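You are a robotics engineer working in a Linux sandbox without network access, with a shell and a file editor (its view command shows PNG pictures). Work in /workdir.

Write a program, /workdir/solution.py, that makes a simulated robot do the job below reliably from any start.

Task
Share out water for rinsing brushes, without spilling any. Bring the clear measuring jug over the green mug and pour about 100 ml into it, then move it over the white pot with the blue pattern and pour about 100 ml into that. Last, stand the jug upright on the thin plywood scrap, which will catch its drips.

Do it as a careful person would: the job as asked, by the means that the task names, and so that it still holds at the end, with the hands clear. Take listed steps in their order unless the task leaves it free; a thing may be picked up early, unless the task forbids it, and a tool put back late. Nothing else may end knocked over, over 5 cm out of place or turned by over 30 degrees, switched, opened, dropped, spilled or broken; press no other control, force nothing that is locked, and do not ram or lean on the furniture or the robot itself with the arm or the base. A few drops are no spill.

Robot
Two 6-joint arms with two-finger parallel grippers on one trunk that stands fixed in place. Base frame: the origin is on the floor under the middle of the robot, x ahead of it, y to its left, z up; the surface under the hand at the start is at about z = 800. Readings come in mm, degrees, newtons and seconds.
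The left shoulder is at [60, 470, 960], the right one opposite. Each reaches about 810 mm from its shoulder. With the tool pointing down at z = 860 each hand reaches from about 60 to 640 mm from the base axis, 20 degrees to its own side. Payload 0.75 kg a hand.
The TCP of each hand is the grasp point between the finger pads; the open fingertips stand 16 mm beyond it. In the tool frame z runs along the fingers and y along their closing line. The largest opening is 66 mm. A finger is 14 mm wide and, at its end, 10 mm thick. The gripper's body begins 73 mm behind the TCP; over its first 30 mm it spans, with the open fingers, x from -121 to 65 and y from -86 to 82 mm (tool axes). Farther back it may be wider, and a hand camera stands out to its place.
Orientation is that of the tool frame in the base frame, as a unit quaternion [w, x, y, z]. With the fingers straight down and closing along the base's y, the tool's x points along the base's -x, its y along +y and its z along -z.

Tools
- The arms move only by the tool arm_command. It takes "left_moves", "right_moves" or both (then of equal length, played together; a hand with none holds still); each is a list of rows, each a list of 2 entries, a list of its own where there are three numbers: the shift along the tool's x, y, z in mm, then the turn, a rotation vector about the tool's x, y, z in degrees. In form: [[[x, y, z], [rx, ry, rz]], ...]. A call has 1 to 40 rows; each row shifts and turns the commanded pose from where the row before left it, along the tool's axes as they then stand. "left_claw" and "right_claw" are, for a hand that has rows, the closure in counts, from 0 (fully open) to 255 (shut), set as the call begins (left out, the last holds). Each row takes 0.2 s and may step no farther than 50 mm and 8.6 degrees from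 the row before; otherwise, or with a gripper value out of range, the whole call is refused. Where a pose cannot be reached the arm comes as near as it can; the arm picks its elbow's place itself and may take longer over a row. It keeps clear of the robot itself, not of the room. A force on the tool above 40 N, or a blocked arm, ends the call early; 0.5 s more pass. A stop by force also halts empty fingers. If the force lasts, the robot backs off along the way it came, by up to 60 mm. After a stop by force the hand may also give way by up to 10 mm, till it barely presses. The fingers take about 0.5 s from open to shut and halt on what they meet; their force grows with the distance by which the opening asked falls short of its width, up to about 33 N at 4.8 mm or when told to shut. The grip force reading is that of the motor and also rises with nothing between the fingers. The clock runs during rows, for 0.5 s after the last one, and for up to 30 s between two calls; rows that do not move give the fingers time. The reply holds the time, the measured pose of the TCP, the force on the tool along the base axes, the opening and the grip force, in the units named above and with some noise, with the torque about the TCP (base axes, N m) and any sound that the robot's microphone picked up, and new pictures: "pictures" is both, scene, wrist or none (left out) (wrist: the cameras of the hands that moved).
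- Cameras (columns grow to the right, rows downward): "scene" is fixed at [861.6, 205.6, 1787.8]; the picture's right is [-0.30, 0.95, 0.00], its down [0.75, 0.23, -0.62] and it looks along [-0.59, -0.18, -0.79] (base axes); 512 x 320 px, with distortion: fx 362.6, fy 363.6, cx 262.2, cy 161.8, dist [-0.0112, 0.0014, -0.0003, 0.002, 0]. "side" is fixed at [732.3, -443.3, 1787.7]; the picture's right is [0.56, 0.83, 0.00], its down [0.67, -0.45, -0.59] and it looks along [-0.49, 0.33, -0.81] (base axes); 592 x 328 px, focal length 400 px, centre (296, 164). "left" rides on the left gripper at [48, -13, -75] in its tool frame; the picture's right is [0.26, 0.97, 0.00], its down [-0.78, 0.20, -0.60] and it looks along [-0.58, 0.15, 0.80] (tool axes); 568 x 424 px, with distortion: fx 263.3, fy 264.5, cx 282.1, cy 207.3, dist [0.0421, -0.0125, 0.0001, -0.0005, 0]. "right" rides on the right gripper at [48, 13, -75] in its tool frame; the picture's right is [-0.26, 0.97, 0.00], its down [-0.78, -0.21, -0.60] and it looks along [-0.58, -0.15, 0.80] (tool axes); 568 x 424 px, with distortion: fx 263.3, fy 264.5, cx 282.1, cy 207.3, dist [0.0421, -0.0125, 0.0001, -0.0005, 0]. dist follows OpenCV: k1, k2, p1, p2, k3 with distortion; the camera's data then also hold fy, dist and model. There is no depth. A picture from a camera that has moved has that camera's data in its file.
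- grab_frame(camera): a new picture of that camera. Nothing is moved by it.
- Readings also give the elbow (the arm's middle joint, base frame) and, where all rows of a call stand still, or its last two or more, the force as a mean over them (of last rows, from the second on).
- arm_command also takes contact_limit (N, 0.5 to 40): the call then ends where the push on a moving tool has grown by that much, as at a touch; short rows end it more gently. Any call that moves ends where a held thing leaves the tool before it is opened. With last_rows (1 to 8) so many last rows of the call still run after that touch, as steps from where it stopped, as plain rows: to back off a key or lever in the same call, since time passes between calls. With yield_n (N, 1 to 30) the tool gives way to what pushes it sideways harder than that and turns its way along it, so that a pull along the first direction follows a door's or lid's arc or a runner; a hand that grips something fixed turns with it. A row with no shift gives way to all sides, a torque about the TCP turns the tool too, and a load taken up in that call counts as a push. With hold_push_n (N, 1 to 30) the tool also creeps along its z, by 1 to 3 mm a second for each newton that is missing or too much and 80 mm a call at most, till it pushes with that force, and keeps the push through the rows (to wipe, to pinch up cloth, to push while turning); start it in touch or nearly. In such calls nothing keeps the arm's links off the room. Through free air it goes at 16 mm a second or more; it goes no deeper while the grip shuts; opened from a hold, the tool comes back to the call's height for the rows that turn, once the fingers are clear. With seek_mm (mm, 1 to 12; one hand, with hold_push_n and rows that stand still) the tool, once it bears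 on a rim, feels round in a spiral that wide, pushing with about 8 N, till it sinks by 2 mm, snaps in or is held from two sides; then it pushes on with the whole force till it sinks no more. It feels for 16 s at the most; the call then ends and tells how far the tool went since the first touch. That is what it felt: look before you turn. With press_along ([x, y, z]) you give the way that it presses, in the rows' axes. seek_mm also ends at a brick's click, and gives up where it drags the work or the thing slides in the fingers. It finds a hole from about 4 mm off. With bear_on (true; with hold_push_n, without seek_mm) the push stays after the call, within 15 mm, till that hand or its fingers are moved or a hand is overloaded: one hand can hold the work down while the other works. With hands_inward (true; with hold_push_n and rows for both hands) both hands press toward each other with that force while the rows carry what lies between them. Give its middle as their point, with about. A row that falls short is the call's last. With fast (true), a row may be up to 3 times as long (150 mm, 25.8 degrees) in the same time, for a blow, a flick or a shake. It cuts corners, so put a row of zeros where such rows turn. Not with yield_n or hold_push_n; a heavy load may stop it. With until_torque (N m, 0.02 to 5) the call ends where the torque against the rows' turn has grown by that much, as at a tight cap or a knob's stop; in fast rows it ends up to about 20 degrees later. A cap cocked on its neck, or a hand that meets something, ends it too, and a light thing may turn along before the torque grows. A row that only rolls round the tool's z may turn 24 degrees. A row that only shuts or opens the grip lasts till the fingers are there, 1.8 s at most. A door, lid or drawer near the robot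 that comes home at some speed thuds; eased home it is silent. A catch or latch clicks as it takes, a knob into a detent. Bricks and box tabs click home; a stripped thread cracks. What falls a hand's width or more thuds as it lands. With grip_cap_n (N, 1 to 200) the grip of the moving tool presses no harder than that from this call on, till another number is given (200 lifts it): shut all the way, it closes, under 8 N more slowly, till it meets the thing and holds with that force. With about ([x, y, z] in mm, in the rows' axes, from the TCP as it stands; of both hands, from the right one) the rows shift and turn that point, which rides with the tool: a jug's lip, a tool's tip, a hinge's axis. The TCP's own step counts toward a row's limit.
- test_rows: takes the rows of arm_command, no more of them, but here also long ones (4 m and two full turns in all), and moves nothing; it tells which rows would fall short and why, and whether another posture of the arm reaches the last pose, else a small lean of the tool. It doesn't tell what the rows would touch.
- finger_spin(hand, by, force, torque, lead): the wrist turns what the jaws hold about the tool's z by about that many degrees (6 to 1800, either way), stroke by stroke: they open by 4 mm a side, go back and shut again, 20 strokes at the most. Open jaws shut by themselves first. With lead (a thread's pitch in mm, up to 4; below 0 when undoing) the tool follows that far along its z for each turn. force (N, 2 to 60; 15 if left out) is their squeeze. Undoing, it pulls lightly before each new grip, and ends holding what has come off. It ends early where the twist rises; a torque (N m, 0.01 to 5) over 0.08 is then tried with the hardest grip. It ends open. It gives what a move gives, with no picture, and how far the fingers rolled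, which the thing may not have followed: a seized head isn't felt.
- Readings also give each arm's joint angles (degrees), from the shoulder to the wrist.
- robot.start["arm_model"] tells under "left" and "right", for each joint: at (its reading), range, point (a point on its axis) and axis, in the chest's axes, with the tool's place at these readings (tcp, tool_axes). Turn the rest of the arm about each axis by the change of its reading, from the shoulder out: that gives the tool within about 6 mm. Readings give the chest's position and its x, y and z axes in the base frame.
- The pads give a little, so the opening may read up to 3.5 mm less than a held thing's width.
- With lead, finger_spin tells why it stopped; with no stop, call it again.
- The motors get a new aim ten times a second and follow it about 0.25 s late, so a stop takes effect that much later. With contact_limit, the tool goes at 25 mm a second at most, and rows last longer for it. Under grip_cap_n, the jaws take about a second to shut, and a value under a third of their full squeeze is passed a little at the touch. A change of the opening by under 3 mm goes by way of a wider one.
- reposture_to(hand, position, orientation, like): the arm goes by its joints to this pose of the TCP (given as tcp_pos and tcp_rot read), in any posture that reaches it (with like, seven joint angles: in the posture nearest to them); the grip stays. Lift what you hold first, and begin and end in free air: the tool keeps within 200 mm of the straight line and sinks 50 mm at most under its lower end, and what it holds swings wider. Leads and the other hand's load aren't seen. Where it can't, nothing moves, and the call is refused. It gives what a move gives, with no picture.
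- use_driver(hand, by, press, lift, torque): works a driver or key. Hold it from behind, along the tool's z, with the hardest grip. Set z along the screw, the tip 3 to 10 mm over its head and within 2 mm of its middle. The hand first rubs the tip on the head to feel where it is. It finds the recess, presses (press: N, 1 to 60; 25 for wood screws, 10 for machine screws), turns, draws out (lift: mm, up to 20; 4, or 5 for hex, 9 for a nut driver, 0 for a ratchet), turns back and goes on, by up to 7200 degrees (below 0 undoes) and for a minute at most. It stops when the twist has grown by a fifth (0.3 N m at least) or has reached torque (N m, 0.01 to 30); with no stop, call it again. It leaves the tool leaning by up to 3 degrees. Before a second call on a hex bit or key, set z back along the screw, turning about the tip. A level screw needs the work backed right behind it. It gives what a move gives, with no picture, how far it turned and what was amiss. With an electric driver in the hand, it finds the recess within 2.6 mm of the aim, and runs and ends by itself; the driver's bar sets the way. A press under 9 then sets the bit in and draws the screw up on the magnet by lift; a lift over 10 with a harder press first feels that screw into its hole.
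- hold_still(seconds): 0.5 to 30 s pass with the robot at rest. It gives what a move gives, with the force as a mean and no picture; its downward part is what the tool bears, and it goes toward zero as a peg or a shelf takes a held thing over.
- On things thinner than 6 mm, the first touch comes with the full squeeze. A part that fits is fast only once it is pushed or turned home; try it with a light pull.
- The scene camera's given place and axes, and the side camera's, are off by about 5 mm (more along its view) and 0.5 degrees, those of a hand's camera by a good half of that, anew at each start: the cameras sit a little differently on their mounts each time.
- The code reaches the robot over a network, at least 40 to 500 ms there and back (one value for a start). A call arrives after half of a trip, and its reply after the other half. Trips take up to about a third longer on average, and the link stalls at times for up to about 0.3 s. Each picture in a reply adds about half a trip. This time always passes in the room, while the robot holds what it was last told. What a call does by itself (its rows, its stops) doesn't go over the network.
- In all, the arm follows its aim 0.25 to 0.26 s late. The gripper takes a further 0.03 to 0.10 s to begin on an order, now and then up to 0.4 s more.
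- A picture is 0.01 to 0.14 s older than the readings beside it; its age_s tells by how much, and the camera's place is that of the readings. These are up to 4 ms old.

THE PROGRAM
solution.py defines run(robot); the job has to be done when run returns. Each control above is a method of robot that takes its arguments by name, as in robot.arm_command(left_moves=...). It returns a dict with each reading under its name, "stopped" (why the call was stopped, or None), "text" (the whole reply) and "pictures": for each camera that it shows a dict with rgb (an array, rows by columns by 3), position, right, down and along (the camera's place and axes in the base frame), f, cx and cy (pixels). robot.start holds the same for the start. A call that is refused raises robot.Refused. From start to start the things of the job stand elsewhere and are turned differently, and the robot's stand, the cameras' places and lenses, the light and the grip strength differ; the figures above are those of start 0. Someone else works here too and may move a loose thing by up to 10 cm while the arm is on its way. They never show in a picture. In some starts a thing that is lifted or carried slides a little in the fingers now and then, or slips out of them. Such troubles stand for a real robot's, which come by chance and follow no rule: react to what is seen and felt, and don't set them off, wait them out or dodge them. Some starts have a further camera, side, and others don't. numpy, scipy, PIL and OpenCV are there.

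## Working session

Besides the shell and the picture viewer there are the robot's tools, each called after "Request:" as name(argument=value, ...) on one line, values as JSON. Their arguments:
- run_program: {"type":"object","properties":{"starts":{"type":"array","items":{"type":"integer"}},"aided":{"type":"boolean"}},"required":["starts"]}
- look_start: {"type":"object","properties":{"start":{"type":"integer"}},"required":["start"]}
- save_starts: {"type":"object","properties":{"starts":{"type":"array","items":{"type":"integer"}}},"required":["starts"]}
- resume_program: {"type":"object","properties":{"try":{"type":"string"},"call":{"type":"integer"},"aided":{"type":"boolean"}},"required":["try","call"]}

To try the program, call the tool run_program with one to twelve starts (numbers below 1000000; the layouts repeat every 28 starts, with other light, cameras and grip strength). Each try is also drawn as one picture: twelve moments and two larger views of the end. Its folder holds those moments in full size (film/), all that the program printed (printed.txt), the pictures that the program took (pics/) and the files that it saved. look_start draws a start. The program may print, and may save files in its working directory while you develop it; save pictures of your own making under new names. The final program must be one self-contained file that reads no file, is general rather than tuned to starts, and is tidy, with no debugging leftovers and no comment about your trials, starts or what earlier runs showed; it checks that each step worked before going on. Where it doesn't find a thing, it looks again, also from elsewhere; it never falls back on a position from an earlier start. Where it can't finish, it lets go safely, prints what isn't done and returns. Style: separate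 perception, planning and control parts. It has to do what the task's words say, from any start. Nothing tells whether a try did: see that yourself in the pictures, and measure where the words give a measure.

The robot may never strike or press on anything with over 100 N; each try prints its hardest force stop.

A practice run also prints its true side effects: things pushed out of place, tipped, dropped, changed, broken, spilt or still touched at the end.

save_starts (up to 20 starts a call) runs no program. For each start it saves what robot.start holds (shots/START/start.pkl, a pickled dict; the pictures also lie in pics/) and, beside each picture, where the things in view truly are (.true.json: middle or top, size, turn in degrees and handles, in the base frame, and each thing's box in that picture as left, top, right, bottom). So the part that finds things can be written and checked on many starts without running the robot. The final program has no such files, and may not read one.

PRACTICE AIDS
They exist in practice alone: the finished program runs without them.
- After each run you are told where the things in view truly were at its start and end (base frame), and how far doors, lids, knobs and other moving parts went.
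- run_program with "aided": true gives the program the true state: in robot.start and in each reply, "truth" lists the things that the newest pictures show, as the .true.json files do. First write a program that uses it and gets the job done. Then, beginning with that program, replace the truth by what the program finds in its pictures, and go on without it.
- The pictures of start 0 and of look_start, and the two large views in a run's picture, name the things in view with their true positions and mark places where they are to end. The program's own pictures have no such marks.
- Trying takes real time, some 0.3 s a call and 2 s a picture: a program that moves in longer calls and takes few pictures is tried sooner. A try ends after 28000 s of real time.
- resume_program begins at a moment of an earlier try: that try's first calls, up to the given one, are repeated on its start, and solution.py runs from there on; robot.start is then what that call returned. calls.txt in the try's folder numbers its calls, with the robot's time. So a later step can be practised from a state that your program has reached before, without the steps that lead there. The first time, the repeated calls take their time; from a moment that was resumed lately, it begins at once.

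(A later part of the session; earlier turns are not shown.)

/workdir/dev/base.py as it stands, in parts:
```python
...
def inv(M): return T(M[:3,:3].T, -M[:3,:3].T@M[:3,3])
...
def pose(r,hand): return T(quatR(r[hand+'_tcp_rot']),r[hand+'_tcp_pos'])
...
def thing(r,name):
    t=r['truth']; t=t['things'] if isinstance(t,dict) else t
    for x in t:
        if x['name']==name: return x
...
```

Request:
run_program(starts=[9,14,21], aided=true)

```text
start 9: the program ran to its end; ended at 223 s after 44 calls; force stops 0; side effects: jug tipped; spilled 16 ml or g; spilled 16 ml, and the words allow no drop; jug is still touched; something was spilt; picture: runs/008_start9/film.png
truly, at the start (base frame, mm): measuring jug middle [338.0, -114.0, 872.0], turned -151.0 degrees; mug middle [419.0, 63.0, 847.0], turned 172.0 degrees; flower pot middle [504.0, -359.0, 863.0], turned -104.0 degrees; plywood scrap middle [387.0, 242.0, 803.0], turned 152.0 degrees
truly, at the end (base frame, mm): measuring jug middle [657.0, -434.0, 1038.0], turned -168.0 degrees; mug middle [419.0, 63.0, 847.0], turned 172.0 degrees; flower pot middle [504.0, -359.0, 863.0], turned -104.0 degrees; plywood scrap middle [387.0, 242.0, 803.0], turned 152.0 degrees; twisted wire middle [900.0, -195.0, 840.0]
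truly, parts that move: measuring tape hook slides from 0 (shut) to 50 (open) mm: 50 at the start, 50 to 50 on the way, 50 at the end; measuring tape slides from 0 (shut) to 50 (open) mm: 50 at the start, 50 to 50 on the way, 50 at the end
 [ 399.3 -495.1 1231. ] err [ 6.2 -0.9 -7.9] rot [-1.6 -1.3  0.1] q [  7.1 -19.6  87.2 -20.4  78.4 -79.5] F [12.9, 4.0, 11.2] w 22.1 gf 33.7
cal            t=142.4 cmd [ 425.2 -295.4 1194.9] err [-0.7 -3.7 -0.2] rot [-0.4  0.6 -0.1] q [ 36.4  -4.2  74.9 -23.2  85.8  26.9] F [-10.3, -9.8, -14.7] w 22.0 gf 33.0
cal            t=149.4 cmd [ 480.5 -366.3 1185.4] err [ 0.2 -0.9 -0.2] rot [-0.2 -0.8 -0.1] q [ 20.9  12.5  51.  -16.3 104.6 -97.4] F [-19.8, -7.4, -19.8] w 22.0 gf 33.2
cal            t=153.9 cmd [ 543.2 -217.  1074.4] err [ 0.  -2.4 -1.1] rot [-0.5 -0.4  0.4] q [  13.6   33.9   46.8   40.6   92.6 -118.4] F [-14.4, -2.2, -4.6] w 22.0 gf 33.0
cal            t=159.8 cmd [ 238.7 -250.5 1300.1] err [ 7.  -1.7 -1. ] rot [-0.3  0.3  0. ] q [ 34.3 -16.9  65.1  23.  104.    3.8] F [9.9, 4.6, 14.0] w 22.0 gf 32.9
cal            t=165.8 cmd [ 299.2 -241.7 1076.8] err [ 3.  -1.2 -4.4] rot [-1.1  0.2  0.1] q [ 45.3 -21.7 113.5  -4.1  62.1 -68.5] F [11.3, 9.1, 5.1] w 22.0 gf 32.8
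cal            t=174.0 cmd [ 394.2 -389.3 1349.6] err [ 0.2 -6.1 -0.2] rot [-0.7  0.3  0.2] q [  1.8   3.7  28.2  20.8 115.   10.7] F [-3.0, 1.3, -4.7] w 22.0 gf 33.0
cal            t=178.5 cmd [ 600.6 -342.3 1182.8] err [ 0.8 -5.   0.9] rot [-0.4  0.3  0.3] q [ 7.4 26.4 34.8 15.1 86.6 16.4] F [-4.8, -2.1, -0.8] w 22.0 gf 32.6
cal            t=189.0 cmd [ 445.7 -206.6 1151.3] err [  6.9   3.4 -14.2] rot [-1.1 -1.1 -0.6] q [  46.    14.7   61.5  -29.2   90.6 -110.5] F [17.0, 15.7, 7.7] w 22.0 gf 33.3
cal            t=195.0 cmd [ 396.6 -337.1 1101.3] err [ 3.7  0.9 -7.7] rot [-1.   0.7 -0.8] q [ 32.7  -7.   94.7 -21.2  81.7 -28.1] F [12.9, 10.8, 5.6] w 22.0 gf 33.3
cal            t=199.5 cmd [ 471.8 -291.3 1091.6] err [-0.7 -3.1 -0.8] rot [-0.4  0.3 -0.2] q [16.9 12.4 69.4 14.1 90.8  9.3] F [-18.4, -6.1, -11.2] w 22.1 gf 32.8
cal            t=203.4 cmd [ 339.1 -206.4 1211.6] err [ 10.3  -2.1 -13.3] rot [0.6 1.6 0.8] q [29.7  0.1 67.6 25.1 97.7 28.1] F [1.6, 0.5, -10.7] w 22.1 gf 33.0
cal            t=208.7 cmd [ 270.1 -163.6 1180.7] err [ 4.3  2.  -6.8] rot [-0.7  0.9  0.3] q [ 58.5  -1.8  71.2  -6.3  97.7 -26.6] F [11.4, 14.9, 11.8] w 22.1 gf 33.0
cal            t=214.6 cmd [ 485.9 -315.2 1146.8] err [ 1.3 -0.1 -0.1] rot [ 0.7 -0.3 -0.4] q [  32.8   27.1   39.9  -34.4  116.  -149.2] F [-22.2, -14.3, -17.7] w 22.1 gf 32.8
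cal            t=222.8 cmd [ 621.1 -421.9 1133.9] err [  8.1  -0.6 -24. ] rot [-2.1  1.9 -0. ] q [  3.6  26.6  47.3   3.4  77.6 -32.6] F [32.5, 2.0, 13.2] w 22.1 gf 33.1

start 14: the program ran to its end; ended at 206 s after 44 calls; force stops 0; side effects: jug tipped; spilled 222 ml or g; spilled 222 ml, and the words allow no drop; jug is still touched; something was spilt; picture: runs/008_start14/film.png
truly, at the start (base frame, mm): measuring jug middle [327.0, -120.0, 872.0], turned 179.0 degrees; mug middle [465.0, 69.0, 847.0], turned 80.0 degrees; flower pot middle [488.0, -397.0, 863.0], turned 51.0 degrees; plywood scrap middle [341.0, 82.0, 803.0], turned -89.0 degrees
truly, at the end (base frame, mm): measuring jug middle [655.0, -508.0, 1107.0], turned 126.0 degrees; mug middle [465.0, 69.0, 847.0], turned 80.0 degrees; flower pot middle [488.0, -397.0, 863.0], turned 51.0 degrees; plywood scrap middle [341.0, 82.0, 803.0], turned -89.0 degrees; spray bottle trigger middle [583.0, 674.0, 1025.0], turned to -0.0 degrees (shut 0.0, open 20.0); twisted wire middle [900.0, -244.0, 840.0]; spray bottle middle [590.0, 637.0, 935.0], turned -80.0 degrees
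truly, parts that move: spray bottle trigger turns from 0 (shut) to 20 (open) degrees: -0 at the start, -0 to -0 on the way, -0 at the end; measuring tape hook slides from 0 (shut) to 50 (open) mm: 50 at the start, 50 to 50 on the way, 50 at the end; measuring tape slides from 0 (shut) to 50 (open) mm: 50 at the start, 50 to 50 on the way, 50 at the end
cmd [ 399.3 -495.1 1231. ] err [ 6.5  0.3 -9.1] rot [-1.8 -0.9 -0. ] q [  7.7 -19.5  87.4 -21.2  78.5 -78.9] F [13.1, 2.6, 10.1] w 21.8 gf 33.2
cal            t=130.6 cmd [ 425.2 -295.4 1194.9] err [-0.7 -1.6 -1.1] rot [-0.4  0.4 -0.3] q [ 36.8  -4.2  75.2 -23.6  85.5  27.2] F [-12.2, -8.6, -17.4] w 21.8 gf 33.1
cal            t=137.2 cmd [ 480.5 -366.3 1185.4] err [ 0.1 -0.8 -0.4] rot [-0.  -0.6 -0.1] q [ 21.   12.4  51.2 -16.3 104.3 -97.4] F [-19.9, -6.1, -19.4] w 21.8 gf 33.0
cal            t=141.4 cmd [ 543.2 -217.  1074.4] err [-0.7 -3.3 -3.3] rot [-0.9 -0.   0.2] q [  13.7   33.8   47.2   40.1   92.5 -118.7] F [-25.9, -5.8, -11.3] w 21.8 gf 33.3
cal            t=147.0 cmd [ 238.7 -250.5 1300.1] err [ 6.8 -0.7 -3.1] rot [0.1 0.8 0.1] q [ 34.8 -16.8  65.2  22.4 104.2   3.9] F [11.6, 6.0, 12.3] w 21.8 gf 33.0
cal            t=152.6 cmd [ 299.2 -241.7 1076.8] err [ 2.4 -0.7 -6.2] rot [-1.3  0.3  0.3] q [ 45.5 -21.7 113.7  -4.1  62.1 -68. ] F [10.5, 9.7, 4.7] w 21.8 gf 33.5
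cal            t=160.4 cmd [ 394.2 -389.3 1349.6] err [ 0.  -4.7  0.1] rot [-0.5  0.1  0.2] q [  2.4   3.4  28.7  20.1 114.6  10.9] F [-13.2, 0.6, -29.8] w 21.8 gf 32.8
cal            t=164.6 cmd [ 600.6 -342.3 1182.8] err [ 1.2 -4.1 -0.3] rot [-0.1  0.5 -0.1] q [ 7.7 26.7 34.3 14.6 87.  16.2] F [-2.7, -1.3, 1.0] w 21.8 gf 32.7
cal            t=174.5 cmd [ 445.7 -206.6 1151.3] err [  5.9   4.  -14.5] rot [-1.2 -0.8 -0.9] q [  46.3   14.6   61.8  -29.6   90.5 -110.6] F [15.3, 14.6, 6.4] w 21.9 gf 32.7
cal            t=180.2 cmd [ 396.6 -337.1 1101.3] err [ 4.   1.5 -7.8] rot [-1.   1.  -0.8] q [ 32.9  -6.6  94.4 -21.4  82.  -27.8] F [13.2, 10.0, 6.1] w 21.9 gf 33.1
cal            t=184.3 cmd [ 471.8 -291.3 1091.6] err [ 0.5 -1.8 -0.8] rot [-0.1  0.3 -0.1] q [17.1 12.8 68.8 13.8 91.   9.6] F [-11.8, -2.5, -8.2] w 10.3 gf 33.7
cal            t=187.9 cmd [ 339.1 -206.4 1211.6] err [  8.9  -0.7 -12.3] rot [1.1 1.3 0.6] q [30.2  0.  67.3 24.6 97.7 28.5] F [1.8, 0.3, -10.7] w 10.5 gf 33.2
cal            t=192.7 cmd [ 270.1 -163.6 1180.7] err [ 3.3  3.7 -8.2] rot [-0.4  1.2 -0.1] q [ 59.   -1.6  71.2  -6.8  97.7 -26.4] F [10.8, 15.4, 10.0] w 10.5 gf 32.9
cal            t=198.3 cmd [ 485.9 -315.2 1146.8] err [ 1.4 -0.1  0.4] rot [ 0.6 -0.1 -0.7] q [  32.9   27.    40.   -34.7  116.  -149.5] F [-13.2, -8.4, -11.0] w 10.5 gf 32.9
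cal            t=206.1 cmd [ 621.1 -421.9 1133.9] err [  8.    0.3 -21.2] rot [-2.   1.9  0.3] q [  3.7  26.6  46.7   3.3  77.9 -32. ] F [23.6, 2.4, 7.6] w 10.5 gf 32.5

start 21: the program ran to its end; ended at 203 s after 44 calls; force stops 0; side effects: jug tipped; spilled 282 ml or g; spilled 282 ml, and the words allow no drop; jug is still touched; something was spilt; picture: runs/008_start21/film.png
truly, at the start (base frame, mm): measuring jug middle [437.0, -132.0, 872.0], turned -143.0 degrees; mug middle [449.0, 128.0, 847.0], turned 169.0 degrees; flower pot middle [422.0, -367.0, 863.0], turned 138.0 degrees; plywood scrap middle [302.0, 170.0, 803.0], turned -90.0 degrees
truly, at the end (base frame, mm): measuring jug middle [645.0, -440.0, 1033.0], turned -168.0 degrees; mug middle [449.0, 128.0, 847.0], turned 169.0 degrees; flower pot middle [422.0, -367.0, 863.0], turned 138.0 degrees; plywood scrap middle [302.0, 170.0, 803.0], turned -90.0 degrees; twisted wire middle [900.0, -194.0, 840.0]
truly, parts that move: measuring tape hook slides from 0 (shut) to 50 (open) mm: 50 at the start, 50 to 50 on the way, 50 at the end; measuring tape slides from 0 (shut) to 50 (open) mm: 50 at the start, 50 to 50 on the way, 50 at the end
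    t=124.3 cmd [ 399.3 -495.1 1231. ] err [ 5.9 -1.  -6.2] rot [-1.4 -1.   0.3] q [  7.3 -19.7  87.  -20.8  78.5 -79.2] F [11.2, 2.4, 10.2] w 22.0 gf 32.5
cal            t=128.9 cmd [ 425.2 -295.4 1194.9] err [ 0.8 -2.9  1.4] rot [-0.5  0.5  0.1] q [ 36.3  -3.9  74.3 -23.2  85.9  27. ] F [-9.3, -8.5, -13.0] w 22.0 gf 33.1
cal            t=135.4 cmd [ 480.5 -366.3 1185.4] err [ 0.2 -1.   0.5] rot [-0.1 -0.6  0.2] q [ 20.9  12.6  50.8 -16.4 104.6 -97.4] F [-16.7, -5.4, -16.7] w 22.0 gf 33.1
cal            t=139.4 cmd [ 543.2 -217.  1074.4] err [ 0.6 -2.2 -0.4] rot [-0.3 -0.2  0.5] q [  13.6   34.    46.5   40.5   92.5 -118.1] F [-24.6, -5.2, -9.9] w 22.0 gf 32.9
cal            t=144.9 cmd [ 238.7 -250.5 1300.1] err [ 5.8 -1.1 -1.2] rot [0.  0.4 0.3] q [ 34.8 -17.   65.2  22.5 104.1   4.3] F [5.5, 3.4, 3.8] w 22.0 gf 33.3
cal            t=150.4 cmd [ 299.2 -241.7 1076.8] err [ 2.9 -1.8 -4.2] rot [-0.8  0.3  0.4] q [ 45.3 -21.9 113.7  -4.1  62.  -68.1] F [7.9, 8.0, 3.2] w 22.0 gf 33.0
cal            t=158.1 cmd [ 394.2 -389.3 1349.6] err [ 0.9 -5.4 -0. ] rot [-0.2 -0.   0.2] q [  2.3   3.5  28.4  19.9 114.5  10.8] F [0.1, 0.9, 2.5] w 22.0 gf 33.2
cal            t=162.1 cmd [ 600.6 -342.3 1182.8] err [ 1.1 -4.1 -1.6] rot [-0.2  0.6  0.6] q [ 7.6 26.6 34.9 14.9 86.7 16.6] F [0.1, -1.0, 1.7] w 22.0 gf 32.4
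cal            t=171.8 cmd [ 445.7 -206.6 1151.3] err [  6.3   2.4 -13.8] rot [-1.3 -1.  -0.5] q [  46.1   14.4   61.8  -29.3   90.6 -110.5] F [13.2, 12.9, 5.4] w 22.0 gf 32.6
cal            t=177.3 cmd [ 396.6 -337.1 1101.3] err [ 4.1  0.9 -6.5] rot [-0.8  0.8 -0.7] q [ 32.8  -6.8  94.4 -21.4  81.9 -27.9] F [11.9, 8.7, 6.0] w 22.1 gf 33.1
cal            t=181.4 cmd [ 471.8 -291.3 1091.6] err [ 1.3 -1.6  0.3] rot [-0.2  0.2 -0.4] q [17.1 12.9 68.5 13.8 91.1  9.3] F [-16.5, -3.5, -10.9] w 22.0 gf 33.4
cal            t=184.8 cmd [ 339.1 -206.4 1211.6] err [  8.9  -1.  -10.7] rot [0.8 1.1 0.8] q [30.1 -0.2 67.2 24.7 97.6 28.7] F [2.6, 0.2, -6.7] w 22.0 gf 33.0
cal            t=189.4 cmd [ 270.1 -163.6 1180.7] err [ 3.9  1.2 -6.9] rot [-0.7  0.9  0.3] q [ 58.5  -1.9  71.3  -6.2  97.8 -26.5] F [9.0, 12.8, 8.8] w 22.1 gf 33.1
cal            t=194.9 cmd [ 485.9 -315.2 1146.8] err [ 2.  -0.4  0.7] rot [ 0.6 -0.4 -0.5] q [  32.8   27.5   39.   -34.7  116.5 -149.7] F [-19.8, -12.6, -15.2] w 22.1 gf 33.0
cal            t=202.6 cmd [ 621.1 -421.9 1133.9] err [  7.4  -1.2 -21.7] rot [-1.8  1.8  0. ] q [  3.6  26.2  47.6   3.1  77.4 -32.3] F [28.6, 2.5, 9.6] w 22.1 gf 33.6
```

```bash
cd /workdir/dev; cat > s6.py <<'E'
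from exp import *
import sys
def trueJ(t):
    # rotation from centre->handle vector, yaw (direction of handle axis) and tilt
    from scipy.optimize import least_squares
    c=np.array(t['centre']); h=np.array(t['handles'][0])
    return c,h
for run in sys.argv[1:]:
    log=pickle.load(open(f'/workdir/runs/{run}/log.pkl','rb')); print(run)
    out=[]
    for k,(tag,cmd,r) in enumerate(log):
        if tag in('close','lift','cal'):
            t=thing(r,'measuring jug'); M=inv(pose(r,'right'))
            if t is None: out.append(f'{k} none'); continue
            c=(M@[*t['centre'],1])[:3]; h=(M@[*t['handles'][0],1])[:3]
            out.append(f"{k} c{np.round(c).astype(int)} h{np.round(h).astype(int)} tilt {t['tilt']}/{math.degrees(math.acos(-pose(r,'right')[2,2])):.0f} w{r['right_grip_width']:.0f}")
    for i in range(0,len(out),3): print(' | '.join(f'{o:48s}' for o in out[i:i+3]))
E
python3 s6.py 008_start9 008_start14 008_start21
```

```text
008_start9
5 c[-79   7  36] h[ 2  8 28] tilt 1/1 w22        | 6 c[-80   5  37] h[ 0  7 29] tilt 4/3 w22        | 8 c[-74   0  47] h[ 6  1 33] tilt 44/40 w22     
9 c[-76   0  38] h[ 4  1 23] tilt 32/38 w22      | 10 c[-68   2  43] h[10  2 26] tilt 39/39 w22     | 11 c[-60  -1  44] h[17  1 20] tilt 26/23 w22    
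12 c[-65  -1  48] h[12  0 22] tilt 43/30 w22     | 13 c[-71  -1  42] h[ 7  1 26] tilt 19/22 w22     | 14 c[-63   2  44] h[13  4 16] tilt 29/39 w22    
15 c[-19   2  73] h[32  4 10] tilt 25/23 w22     | 16 c[-16  -9  75] h[26 -2  6] tilt 56/32 w22     | 17 c[-11  -6  82] h[29  1 13] tilt 45/11 w22    
18 c[-19  -4  83] h[30  1 19] tilt 60/15 w22     | 19 c[-16  -9  84] h[31 -5 20] tilt 64/40 w22     | 20 c[-3 -6 88] h[37  0 18] tilt 32/41 w22       
21 c[-3 -5 84] h[31  1 11] tilt 43/16 w22        | 22 c[ 1  5 81] h[39  3 10] tilt 58/11 w22        | 23 c[-5 -8 76] h[32 -1  5] tilt 51/23 w22       
24 c[-1  1 82] h[38  1 12] tilt 62/29 w22        | 25 c[ 5 11 74] h[38  8  1] tilt 33/33 w22        | 26 c[10  6 87] h[40  7 12] tilt 63/40 w22       
27 c[ 5  2 81] h[35  5  5] tilt 47/20 w22        | 28 c[13 -6 87] h[35  1 10] tilt 42/28 w22        | 29 c[ 19 -11  72] h[41 -5 -5] tilt 87/40 w22    
30 c[ 3  3 75] h[33  6  0] tilt 32/33 w22        | 31 c[18 -6 76] h[38 -1 -3] tilt 87/19 w22        | 32 c[19  2 91] h[37  3 12] tilt 43/41 w22       
33 c[ 6 -1 84] h[34  5  9] tilt 40/34 w22        | 34 c[  9 -10  78] h[31 -4  1] tilt 66/26 w22     | 35 c[ 7 -1 81] h[35  3  5] tilt 36/36 w22       
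36 c[10  1 82] h[39  4  6] tilt 40/35 w22        | 37 c[ 19 -12  71] h[37 -7 -7] tilt 103/32 w22    | 38 c[ 18 -12  71] h[37 -7 -8] tilt 103/32 w22   
39 c[ 6 -8 75] h[32 -1  0] tilt 69/24 w22        | 40 c[20 -8 83] h[40  1  6] tilt 65/16 w22        | 41 c[18 -4 86] h[39  3  8] tilt 69/28 w22       
42 c[13 -9 77] h[31  2  0] tilt 64/14 w22        | 43 c[30 -6 70] h[ 39  -1 -10] tilt 97/31 w22     | 44 c[18 -9 75] h[36  2 -2] tilt 48/29 w22       
008_start14
5 c[-80   0  36] h[ 0  2 29] tilt 1/1 w22        | 6 c[-79   0  39] h[ 1  3 29] tilt 4/3 w22        | 8 c[-78  -1  42] h[ 3  1 30] tilt 43/40 w22     
9 c[-72  -2  48] h[ 5  1 27] tilt 28/38 w22      | 10 c[-68  -2  53] h[ 8  1 27] tilt 40/39 w22     | 11 c[-64  -2  55] h[11  0 26] tilt 23/23 w22    
12 c[-66  -3  54] h[10  1 26] tilt 45/30 w22     | 13 c[-69  -1  53] h[ 8  1 27] tilt 19/22 w22     | 14 c[-52   0  65] h[16  2 23] tilt 19/39 w22    
15 c[-11   1  83] h[29  2 13] tilt 34/23 w22     | 16 c[-10  -3  83] h[28 -1 12] tilt 59/32 w22     | 17 c[-10  -2  85] h[29  0 14] tilt 48/11 w22    
18 c[-11   0  86] h[29  1 15] tilt 67/15 w22     | 19 c[-11  -2  85] h[29  0 15] tilt 70/40 w22     | 20 c[-9 -2 86] h[30  0 16] tilt 33/41 w22       
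21 c[-10  -1  85] h[28  1 15] tilt 40/16 w22     | 22 c[-8  2 84] h[31  2 13] tilt 56/11 w22        | 23 c[-11  -2  83] h[28  1 13] tilt 49/23 w22    
24 c[-9  1 84] h[30  1 14] tilt 61/29 w22        | 25 c[-9  2 82] h[30  3 12] tilt 29/34 w22        | 26 c[-10   2  86] h[29  3 15] tilt 58/40 w22    
27 c[-11   1  84] h[28  3 14] tilt 39/20 w22     | 28 c[-10  -2  86] h[28  0 15] tilt 30/28 w22     | 29 c[-7 -4 82] h[30 -1 12] tilt 77/39 w22       
30 c[-11   0  83] h[29  2 13] tilt 25/33 w22     | 31 c[-7 -3 83] h[30  0 12] tilt 74/19 w22        | 32 c[-7 -2 87] h[30  0 15] tilt 33/40 w22       
33 c[-11  -1  85] h[28  2 14] tilt 33/34 w22     | 34 c[-10  -3  83] h[28 -1 13] tilt 55/26 w22     | 35 c[-10   0  83] h[28  2 13] tilt 29/36 w22    
36 c[-10   0  84] h[29  1 14] tilt 34/35 w22     | 37 c[-7 -4 83] h[29 -2 11] tilt 90/32 w22        | 38 c[-7 -4 83] h[30 -2 11] tilt 90/32 w22       
39 c[-11  -2  83] h[28  1 12] tilt 61/24 w22     | 40 c[ 35 -82  12] h[31 -1 10] tilt 66/16 w10     | 41 c[ 35 -82  13] h[31 -1 11] tilt 69/28 w10    
42 c[ 33 -83  10] h[29 -2  9] tilt 64/14 w10     | 43 c[ 35 -84  10] h[32 -4  7] tilt 90/32 w10     | 44 c[ 33 -83  10] h[30 -2  8] tilt 47/29 w10    
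008_start21
5 c[-82   5  33] h[-2 -4 28] tilt 5/1 w22        | 6 c[-82  -2  34] h[-2 -5 28] tilt 6/3 w22        | 8 c[-88  11  37] h[-7  6 37] tilt 35/40 w22     
9 c[-72   3  45] h[ 7 -2 29] tilt 30/37 w22      | 10 c[-65   2  52] h[13 -4 33] tilt 35/39 w22     | 11 c[-64   9  46] h[12  6 22] tilt 25/23 w22    
12 c[-63   5  54] h[13  0 28] tilt 45/30 w22     | 13 c[-46  -1  68] h[22 -3 25] tilt 21/21 w22     | 14 c[ 7  3 70] h[38  0 -5] tilt 30/39 w21       
15 c[25 -4 72] h[42  0 -7] tilt 53/23 w22        | 16 c[35 -7 73] h[41 -4 -7] tilt 80/33 w22        | 17 c[37 -5 76] h[40 -3 -4] tilt 73/11 w22       
18 c[ 24 -13  80] h[37 -5  2] tilt 86/15 w22     | 19 c[ 30 -19  86] h[ 42 -11   7] tilt 82/41 w22  | 20 c[ 41 -11  86] h[46 -5  5] tilt 49/42 w22    
21 c[ 35 -16  79] h[ 43 -10  -2] tilt 64/17 w22  | 22 c[23  0 80] h[41  0  1] tilt 71/11 w22        | 23 c[ 29 -15  72] h[39 -7 -8] tilt 70/24 w22    
24 c[26 -8 84] h[43 -4  4] tilt 73/30 w22        | 25 c[22  1 74] h[38  2 -5] tilt 42/34 w22        | 26 c[ 22 -12  86] h[37 -7  7] tilt 68/41 w22    
27 c[ 22 -11  79] h[36 -5  0] tilt 57/21 w22     | 28 c[39 -9 83] h[43 -4  2] tilt 54/28 w22        | 29 c[ 39 -10  70] h[ 43  -8 -10] tilt 99/40 w22 
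30 c[20 -9 74] h[35 -4 -5] tilt 45/33 w22        | 31 c[39 -3 69] h[ 42  -3 -11] tilt 99/19 w22     | 32 c[39  7 87] h[44  1  7] tilt 54/41 w22       
33 c[ 30 -16  82] h[40 -9  2] tilt 50/34 w22     | 34 c[ 38 -11  77] h[43 -9 -4] tilt 79/27 w22     | 35 c[30 -8 81] h[41 -2  1] tilt 46/36 w22       
36 c[31 -7 82] h[43 -1  2] tilt 50/35 w22        | 37 c[42 -6 67] h[ 45  -8 -13] tilt 114/32 w22    | 38 c[42 -6 67] h[ 45  -8 -13] tilt 114/32 w22   
39 c[ 31 -17  71] h[ 38 -10  -9] tilt 84/24 w22  | 40 c[ 30 -12  81] h[40 -4  1] tilt 71/16 w22     | 41 c[ 25 -13  84] h[38 -6  5] tilt 72/28 w22    
42 c[ 33 -15  76] h[40 -8 -4] tilt 72/14 w22     | 43 c[36  4 65] h[ 42   0 -15] tilt 98/31 w22     | 44 c[33 -6 76] h[39  0 -4] tilt 56/29 w22       
```

```bash
cd /workdir; ls; ls dev runs; wc -l dev/*.py; cat dev/base.py
```

```text
crops.py
dev
mont.py
pics
runs
shots
solution.py
start0
tmp
tools_list.py
dev:
base.py
e1.py
e2.py
e3.py
e4.py
e5.py
e6.py
exp.py
geo0.py
geo1.pkl
geo1.py
mont.py
pr.sh
s3.py
s4.py
s6.py
showlog.py
use.sh

runs:
003_start9
004_start18
005_start18
006_start18
007_start18
008_start14
008_start21
008_start9
  116 dev/base.py
   20 dev/e1.py
   15 dev/e2.py
   14 dev/e3.py
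    9 dev/e4.py
   19 dev/e5.py
   24 dev/e6.py
   45 dev/exp.py
   76 dev/geo0.py
   72 dev/geo1.py
   14 dev/mont.py
   16 dev/s3.py
    7 dev/s4.py
   17 dev/s6.py
   11 dev/showlog.py
  475 total
import math, pickle, time
import numpy as np, cv2
from scipy.spatial.transform import Rotation as Rot

def rotv(v): return Rot.from_rotvec(np.radians(np.asarray(v, float))).as_matrix()
def logr(R): return np.degrees(Rot.from_matrix(R).as_rotvec())
def rx(a): return rotv([a,0,0])
def ry(a): return rotv([0,a,0])
def rz(a): return rotv([0,0,a])
def T(R=np.eye(3), p=(0,0,0)):
    M=np.eye(4); M[:3,:3]=R; M[:3,3]=p; return M
def inv(M): return T(M[:3,:3].T, -M[:3,:3].T@M[:3,3])
def quatR(q): return Rot.from_quat([q[1],q[2],q[3],q[0]]).as_matrix()
def Rquat(R):
    q=Rot.from_matrix(R).as_quat(); return [float(q[3]),float(q[0]),float(q[1]),float(q[2])]
def toolR(az, pitch, roll=0):
    "tool z at azimuth az, pitched down by pitch; tool x is down when level"
    return rz(az)@ry(90+pitch)@rz(roll)
SH={'left':np.array([60.,470,960]),'right':np.array([60.,-470,960])}
SG={'left':-1,'right':1}
L1=math.hypot(300,60); A1=math.degrees(math.atan2(60,300)); L2=300.; L3=199.8
LIM=np.array([[-175,175],[-104,70],[2,178],[-175,175],[-105,126],[-175,175]],float)
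def fk(hand,q,frames=False):
    s=SG[hand]
    M1=T(rz(s*q[0]),SH[hand]); M2=M1@T(ry(q[1])); M3=M2@T(ry(q[2]-90),[60,0,300])
    M4=M3@T(rx(s*q[3]),[200,0,0]); M5=M4@T(ry(q[4]),[100,0,0]); M6=M5@T(rx(s*q[5]),[L3,0,0])@T(ry(90))
    return (M1,M2,M3,M4,M5,M6) if frames else M6
def ik(hand,M):
    s=SG[hand]; w=M[:3,3]-L3*M[:3,2]-SH[hand]
    az=math.degrees(math.atan2(w[1],w[0])); r=math.hypot(w[0],w[1]); d=math.hypot(r,w[2])
    if d>L1+L2 or d<20: return []
    bend=math.degrees(math.acos((d*d-L1*L1-L2*L2)/(2*L1*L2)))
    el=math.degrees(math.atan2(w[2],r)+math.acos((d*d+L1*L1-L2*L2)/(2*L1*d)))
    q2=90-el-A1; q3=bend+A1
    W=(rz(az)@ry(q2+q3-90)).T@M[:3,:3]@ry(-90)
    b=math.degrees(math.acos(np.clip(W[0,0],-1,1)))
    a=math.degrees(math.atan2(W[1,0],-W[2,0])); c=math.degrees(math.atan2(W[0,1],W[0,2]))
    wrap=lambda x:(x+180)%360-180
    return [np.array([s*az,q2,q3,s*a,b,s*c]),np.array([s*az,q2,q3,s*wrap(a+180),-b,s*wrap(c+180)])]
def margin(q): return float(np.min(np.minimum(q-LIM[:,0],LIM[:,1]-q)))
def q6(r,hand):
    q=r[hand+'_joint angles']; return np.array([q[0],q[1],q[3],q[4],q[5],q[6]])
def pose(r,hand): return T(quatR(r[hand+'_tcp_rot']),r[hand+'_tcp_pos'])
def interp(A,B,n):
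    v=logr(A[:3,:3].T@B[:3,:3])
    return [T(A[:3,:3]@rotv(v*k/n),A[:3,3]+(B[:3,3]-A[:3,3])*k/n) for k in range(1,n+1)]
def line(A,B,mm=30,deg=6):
    n=max(1,math.ceil(max(np.linalg.norm(B[:3,3]-A[:3,3])/mm,np.linalg.norm(logr(A[:3,:3].T@B[:3,:3]))/deg)))
    return interp(A,B,n)
def rows_of(A,path):
    out=[]
    for B in path:
        D=inv(A)@B; out.append([[float(x) for x in D[:3,3]],[float(x) for x in logr(D[:3,:3])]]); A=B
    return out
def fmt(M):
    z=M[:3,2]; az=math.degrees(math.atan2(z[1],z[0])); return f"{np.round(M[:3,3],1)} z={np.round(z,3)}"
class Rig:
    def __init__(s,robot):
        s.robot=robot; s.last=robot.start; s.cmd={h:pose(s.last,h) for h in SH}; s.log=[('start',None,robot.start)]
    def rec(s,tag,r):
        s.last=r if 'left_tcp_pos' in r else s.last
        s.log.append((tag,{h:s.cmd[h].copy() for h in SH},r)); return r
    def follow(s,hand,path,tag='',pictures=None,**kw):
        for i in range(0,len(path),40):
            part=path[i:i+40]; a={hand+'_moves':rows_of(s.cmd[hand],part)}
            if pictures and i+40>=len(path): a['pictures']=pictures
            r=s.robot.arm_command(**a,**kw); s.cmd[hand]=part[-1]; s.rec(tag,r)
            if r['stopped']: print('STOP',tag,r['stopped']); break
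        E=inv(s.cmd[hand])@pose(r,hand)
        print(f"{tag:14s} t={r['t']:.1f} cmd {np.round(s.cmd[hand][:3,3],1)} err {np.round(pose(r,hand)[:3,3]-s.cmd[hand][:3,3],1)} rot {np.round(logr(E[:3,:3]),1)} q {q6(r,hand)} F {r[hand+'_contact_force']} w {r[hand+'_grip_width']} gf {r[hand+'_grip_force']}")
        return r
    def go(s,hand,M,tag='',mm=30,deg=6,still=0,**kw):
        return s.follow(hand,line(s.cmd[hand],M,mm,deg)+[M]*still,tag,**kw)
    def repo(s,hand,M,q=None,tag='repo'):
        a={}
        if q is not None: a['like']=[float(x) for x in (q[0],q[1],0,q[2],q[3],q[4],q[5])]
        r=s.robot.reposture_to(hand=hand,position=[float(x) for x in M[:3,3]],orientation=Rquat(M[:3,:3]),**a)
        s.cmd[hand]=M; s.rec(tag,r)
        E=inv(s.cmd[hand])@pose(r,hand)
        print(f"{tag:14s} t={r['t']:.1f} cmd {np.round(s.cmd[hand][:3,3],1)} err {np.round(pose(r,hand)[:3,3]-s.cmd[hand][:3,3],1)} rot {np.round(logr(E[:3,:3]),1)} q {q6(r,hand)}", r['stopped'])
        return r
    def grab(s,cam,tag=''):
        return s.rec(tag or 'grab',s.robot.grab_frame(camera=cam))
    def save(s): pickle.dump(s.log,open('log.pkl','wb'))
def thing(r,name):
    t=r['truth']; t=t['things'] if isinstance(t,dict) else t
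    for x in t:
        if x['name']==name: return x
def _cam(s):
    r=np.array([0.2565*s,0.9665,0.0]); a=np.array([-0.577,0.153*s,0.802]); r/=np.linalg.norm(r); a-=r*(a@r); a/=np.linalg.norm(a)
    return T(np.array([r,np.cross(a,r),a]).T,[48.3,-12.8*s,-74.6])
CAM={'left':_cam(1),'right':_cam(-1)}
def look_poses(hand,target,az,pitch,dist,px=(0,-0.25)):
    "all reachable tool poses whose camera sees target along (az,pitch) at picture offset px"
    d=rz(az)@ry(pitch)@np.array([1.,0,0]); pos=np.array(target,float)-d*dist
    v=np.array([px[0],px[1],1.]); v/=np.linalg.norm(v)
    R0=Rot.align_vectors([d],[v])[0].as_matrix(); out=[]
    for roll in range(0,360,10):
        M=T(rotv(d*roll)@R0,pos)@inv(CAM[hand])
        for q in ik(hand,M):
            if margin(q)>6 and q[2]>28 and q[4]>15: out.append((M,q))
    return out
HULL=np.array([[x,y,z,1] for x in(-121,65) for y in(-86,86) for z in(-73,-130)]+[[0,y,16,1] for y in(-43,43)],float)
def lowest(M): return (HULL@M.T)[:,2].min()
def jpath(hand,q0,q1,mm=40,deg=7.5):
    n=2
    while True:
        P=[fk(hand,q0+(q1-q0)*k/n) for k in range(n+1)]
        if all(np.linalg.norm(a[:3,3]-b[:3,3])<mm and np.linalg.norm(logr(a[:3,:3].T@b[:3,:3]))<deg for a,b in zip(P,P[1:])): return P[1:]
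        n=int(n*1.2)+1
def cmdq(g,hand):
    q=q6(g.last,hand); return min(ik(hand,g.cmd[hand]),key=lambda s:np.abs(s-q).sum())
def jgo(g,hand,q,tag='',still=2,**kw):
    P=jpath(hand,cmdq(g,hand),np.array(q,float)); return g.follow(hand,P+[P[-1]]*still,tag,**kw)
def axis_of(t,off):
    return np.array(t['centre'][:2])-off*np.array([math.cos(math.radians(t['yaw'])),math.sin(math.radians(t['yaw']))])
```

```bash
cd /workdir/dev; cat exp.py; cat e6.py; cat use.sh; cat s6.py; cat showlog.py; cat pr.sh
```

```text
from base import *
def jugT(t): return T(rz(t['yaw']+180),[*axis_of(t,14),800])
def sgrasp(side,psi,z=90,deep=0):
    "side=+1: tool points toward the jug's +y"
    R=toolR(90*side,psi); return T(R,np.array([-94.5,0,z])+R[:,2]*deep)
def bgrasp(phi,z,x=-94.5,roll=0,deep=0):
    R=toolR(0,phi,roll); return T(R,np.array([x,0,z])+R[:,2]*deep)
def claw(w): return int(round(255*(1-w/66.2)))
def to(g,H,M,tag,**kw):
    q0=cmdq(g,H); q=min(ik(H,M),key=lambda s:np.abs(s-q0).sum()); return jgo(g,H,q,tag,**kw)
def settle(g,H,M,tag,n=2,**kw):
    for k in range(n):
        C=g.cmd[H].copy(); C[:3,3]+=0.8*(M[:3,3]-pose(g.last,H)[:3,3]); r=g.go(H,C,tag,still=1,**kw)
    return r
def show(r,H,G=None):
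    t=thing(r,'measuring jug')
    if t is None: print('    jug not seen'); return
    print('    JUG',{k:v for k,v in t.items() if k not in('name','size')})
    if G is not None:
        J=pose(r,H)@inv(G); print('    exp',np.round((J@[-14,0,72.5,1])[:3]),'tilt',round(math.degrees(math.acos(J[2,2])),1),'handle',np.round((J@[-94.5,0,80,1])[:3]),'moment',r[H+'_moment'])
def trial(g,H,G,w,r):
    J=jugT(thing(r,'measuring jug')); M=J@G; pre=M@T(p=[0,0,-70])
    to(g,H,T(p=[0,0,150])@pre,'above',**{H+'_claw':claw(w)})
    g.go(H,pre,'pre',still=1); settle(g,H,pre,'pre',1); r=g.go(H,g.cmd[H],'pre',pictures='wrist')
    r=g.go(H,g.cmd[H]@T(p=[0,0,70]),'in',mm=10,still=1); settle(g,H,M,'in',1,pictures='both'); show(g.last,H,G)
    r=g.go(H,g.cmd[H],'close',still=4,pictures='both',**{H+'_claw':255}); show(r,H,G)
    M0=g.cmd[H].copy()
    r=g.go(H,T(p=[0,0,80])@M0,'lift',mm=10,still=2,pictures='both'); show(r,H,G)
    r=g.go(H,g.cmd[H],'wait',still=25,pictures='scene'); show(r,H,G)
    M1=T(p=[0,0,150])@M0
    for a in (0,38,0):
        r=g.go(H,T(p=M1[:3,3])@T(rotv(J[:3,1]*a)@M1[:3,:3]),f'tilt{a}',deg=3,mm=15,still=2,pictures='scene'); show(r,H,G)
    r=g.go(H,T(p=[0,0,8])@M0,'down',mm=10,still=2,pictures='scene'); show(r,H,G)
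    r=g.go(H,M0,'down',mm=4,still=2,pictures='scene'); show(r,H,G)
    r=g.go(H,M0,'open',still=3,**{H+'_claw':claw(w)})
    r=g.go(H,M0@T(p=[0,0,-70]),'out',mm=10,pictures='scene'); show(r,H,G)
    g.go(H,T(p=[0,0,150])@g.cmd[H],'up')
    return r
LIP=np.array([71.5,0,145])
def pourT(lip,az,tilt):
    R=rz(az)@ry(tilt); return T(R,np.array(lip)-R@LIP)
def looks(g,H,target,az,pitch,dist,px=(0,-.15),**kw):
    q0=cmdq(g,H); c2=look_poses(H,target,az,pitch,dist,px)
    if not c2: print('no look',az,pitch,dist); return
    M,q=min(c2,key=lambda m:np.abs(m[1]-q0).sum()*.3+abs(m[1][3])); return jgo(g,H,q,'look',pictures='wrist')
from exp import *
def run(robot):
    g=Rig(robot); H='right'; rng=np.random.default_rng(1)
    jgo(g,'left',[0,-30,95,0,100,0],'park',pictures='scene')
    J=jugT(thing(g.last,'measuring jug'))
    G=min([bgrasp(90,108,roll=r) for r in (0,180)],key=lambda G:abs(ik(H,J@G)[0][5]))
    M=J@G; pre=M@T(p=[0,0,-90])
    to(g,H,pre,'above',pictures='wrist',**{H+'_claw':claw(62)})
    g.go(H,M,'in',mm=10,still=1); settle(g,H,M,'in',1)
    r=g.go(H,g.cmd[H],'close',still=4,pictures='scene',**{H+'_claw':255}); show(r,H,G)
    M0=g.cmd[H].copy()
    r=g.go(H,T(p=[0,0,170])@g.cmd[H],'lift',mm=10,still=2); show(r,H,G)
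    r=g.grab('scene'); print(thing(r,'measuring jug'))
    qh=cmdq(g,H); n=0
    JP=np.array([[x,y,z,1] for x in(-60,72) for y in(-60,60) for z in (0,145)],float)
    def ok(P):
        Jg=P@inv(G); return Jg[2,2]>math.cos(math.radians(42)) and (JP@Jg.T)[:,2].min()>950 and lowest(P)>960 and Jg[0,3]>250 and -480<Jg[1,3]<100
    while n<36:
        q=np.array([rng.uniform(-5,70),rng.uniform(-25,55),rng.uniform(25,125),rng.uniform(-60,60),rng.uniform(30,118),rng.uniform(-160,160)])
        if not ok(fk(H,q)): continue
        q0=cmdq(g,H)
        if np.abs(q-q0).max()>130 or not all(ok(P) for P in jpath(H,q0,q)[1:]): continue
        P=jpath(H,q0,q,22,5); r=g.follow(H,P+[P[-1]]*3,'cal',pictures='scene'); n+=1
    g.save()
#!/bin/bash
# builds solution.py from base.py and an experiment
cd /workdir/dev; (cat base.py; for f in "$@"; do grep -v -E '^from (base|model|exp) import' $f; done) > /workdir/solution.py
from exp import *
import sys
def trueJ(t):
    # rotation from centre->handle vector, yaw (direction of handle axis) and tilt
    from scipy.optimize import least_squares
    c=np.array(t['centre']); h=np.array(t['handles'][0])
    return c,h
for run in sys.argv[1:]:
    log=pickle.load(open(f'/workdir/runs/{run}/log.pkl','rb')); print(run)
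    out=[]
    for k,(tag,cmd,r) in enumerate(log):
        if tag in('close','lift','cal'):
            t=thing(r,'measuring jug'); M=inv(pose(r,'right'))
            if t is None: out.append(f'{k} none'); continue
            c=(M@[*t['centre'],1])[:3]; h=(M@[*t['handles'][0],1])[:3]
            out.append(f"{k} c{np.round(c).astype(int)} h{np.round(h).astype(int)} tilt {t['tilt']}/{math.degrees(math.acos(-pose(r,'right')[2,2])):.0f} w{r['right_grip_width']:.0f}")
    for i in range(0,len(out),3): print(' | '.join(f'{o:48s}' for o in out[i:i+3]))
import pickle, sys
from mont import mont
log=pickle.load(open(f'/workdir/runs/{sys.argv[1]}/log.pkl','rb'))
cam=sys.argv[2].split(','); cols=int(sys.argv[3]); sel=[int(x) for x in sys.argv[4:]]
ims=[];lab=[]
for k,(tag,cmd,r) in enumerate(log):
    for c in cam:
        if c in r.get('pictures',{}) and (not sel or k in sel):
            ims.append(r['pictures'][c]['rgb']); lab.append(f'{k} {tag}')
print(lab)
mont(ims,cols,'/workdir/tmp/a.png',lab)
sed -E "s/'foot_top_z': \[[^]]*\], //; s/ q \[[^]]*\]//; s/ F \[[^]]*\]//; s/\.0([],])/\1/g; s/ moment.*//" /workdir/runs/$1/printed.txt
```

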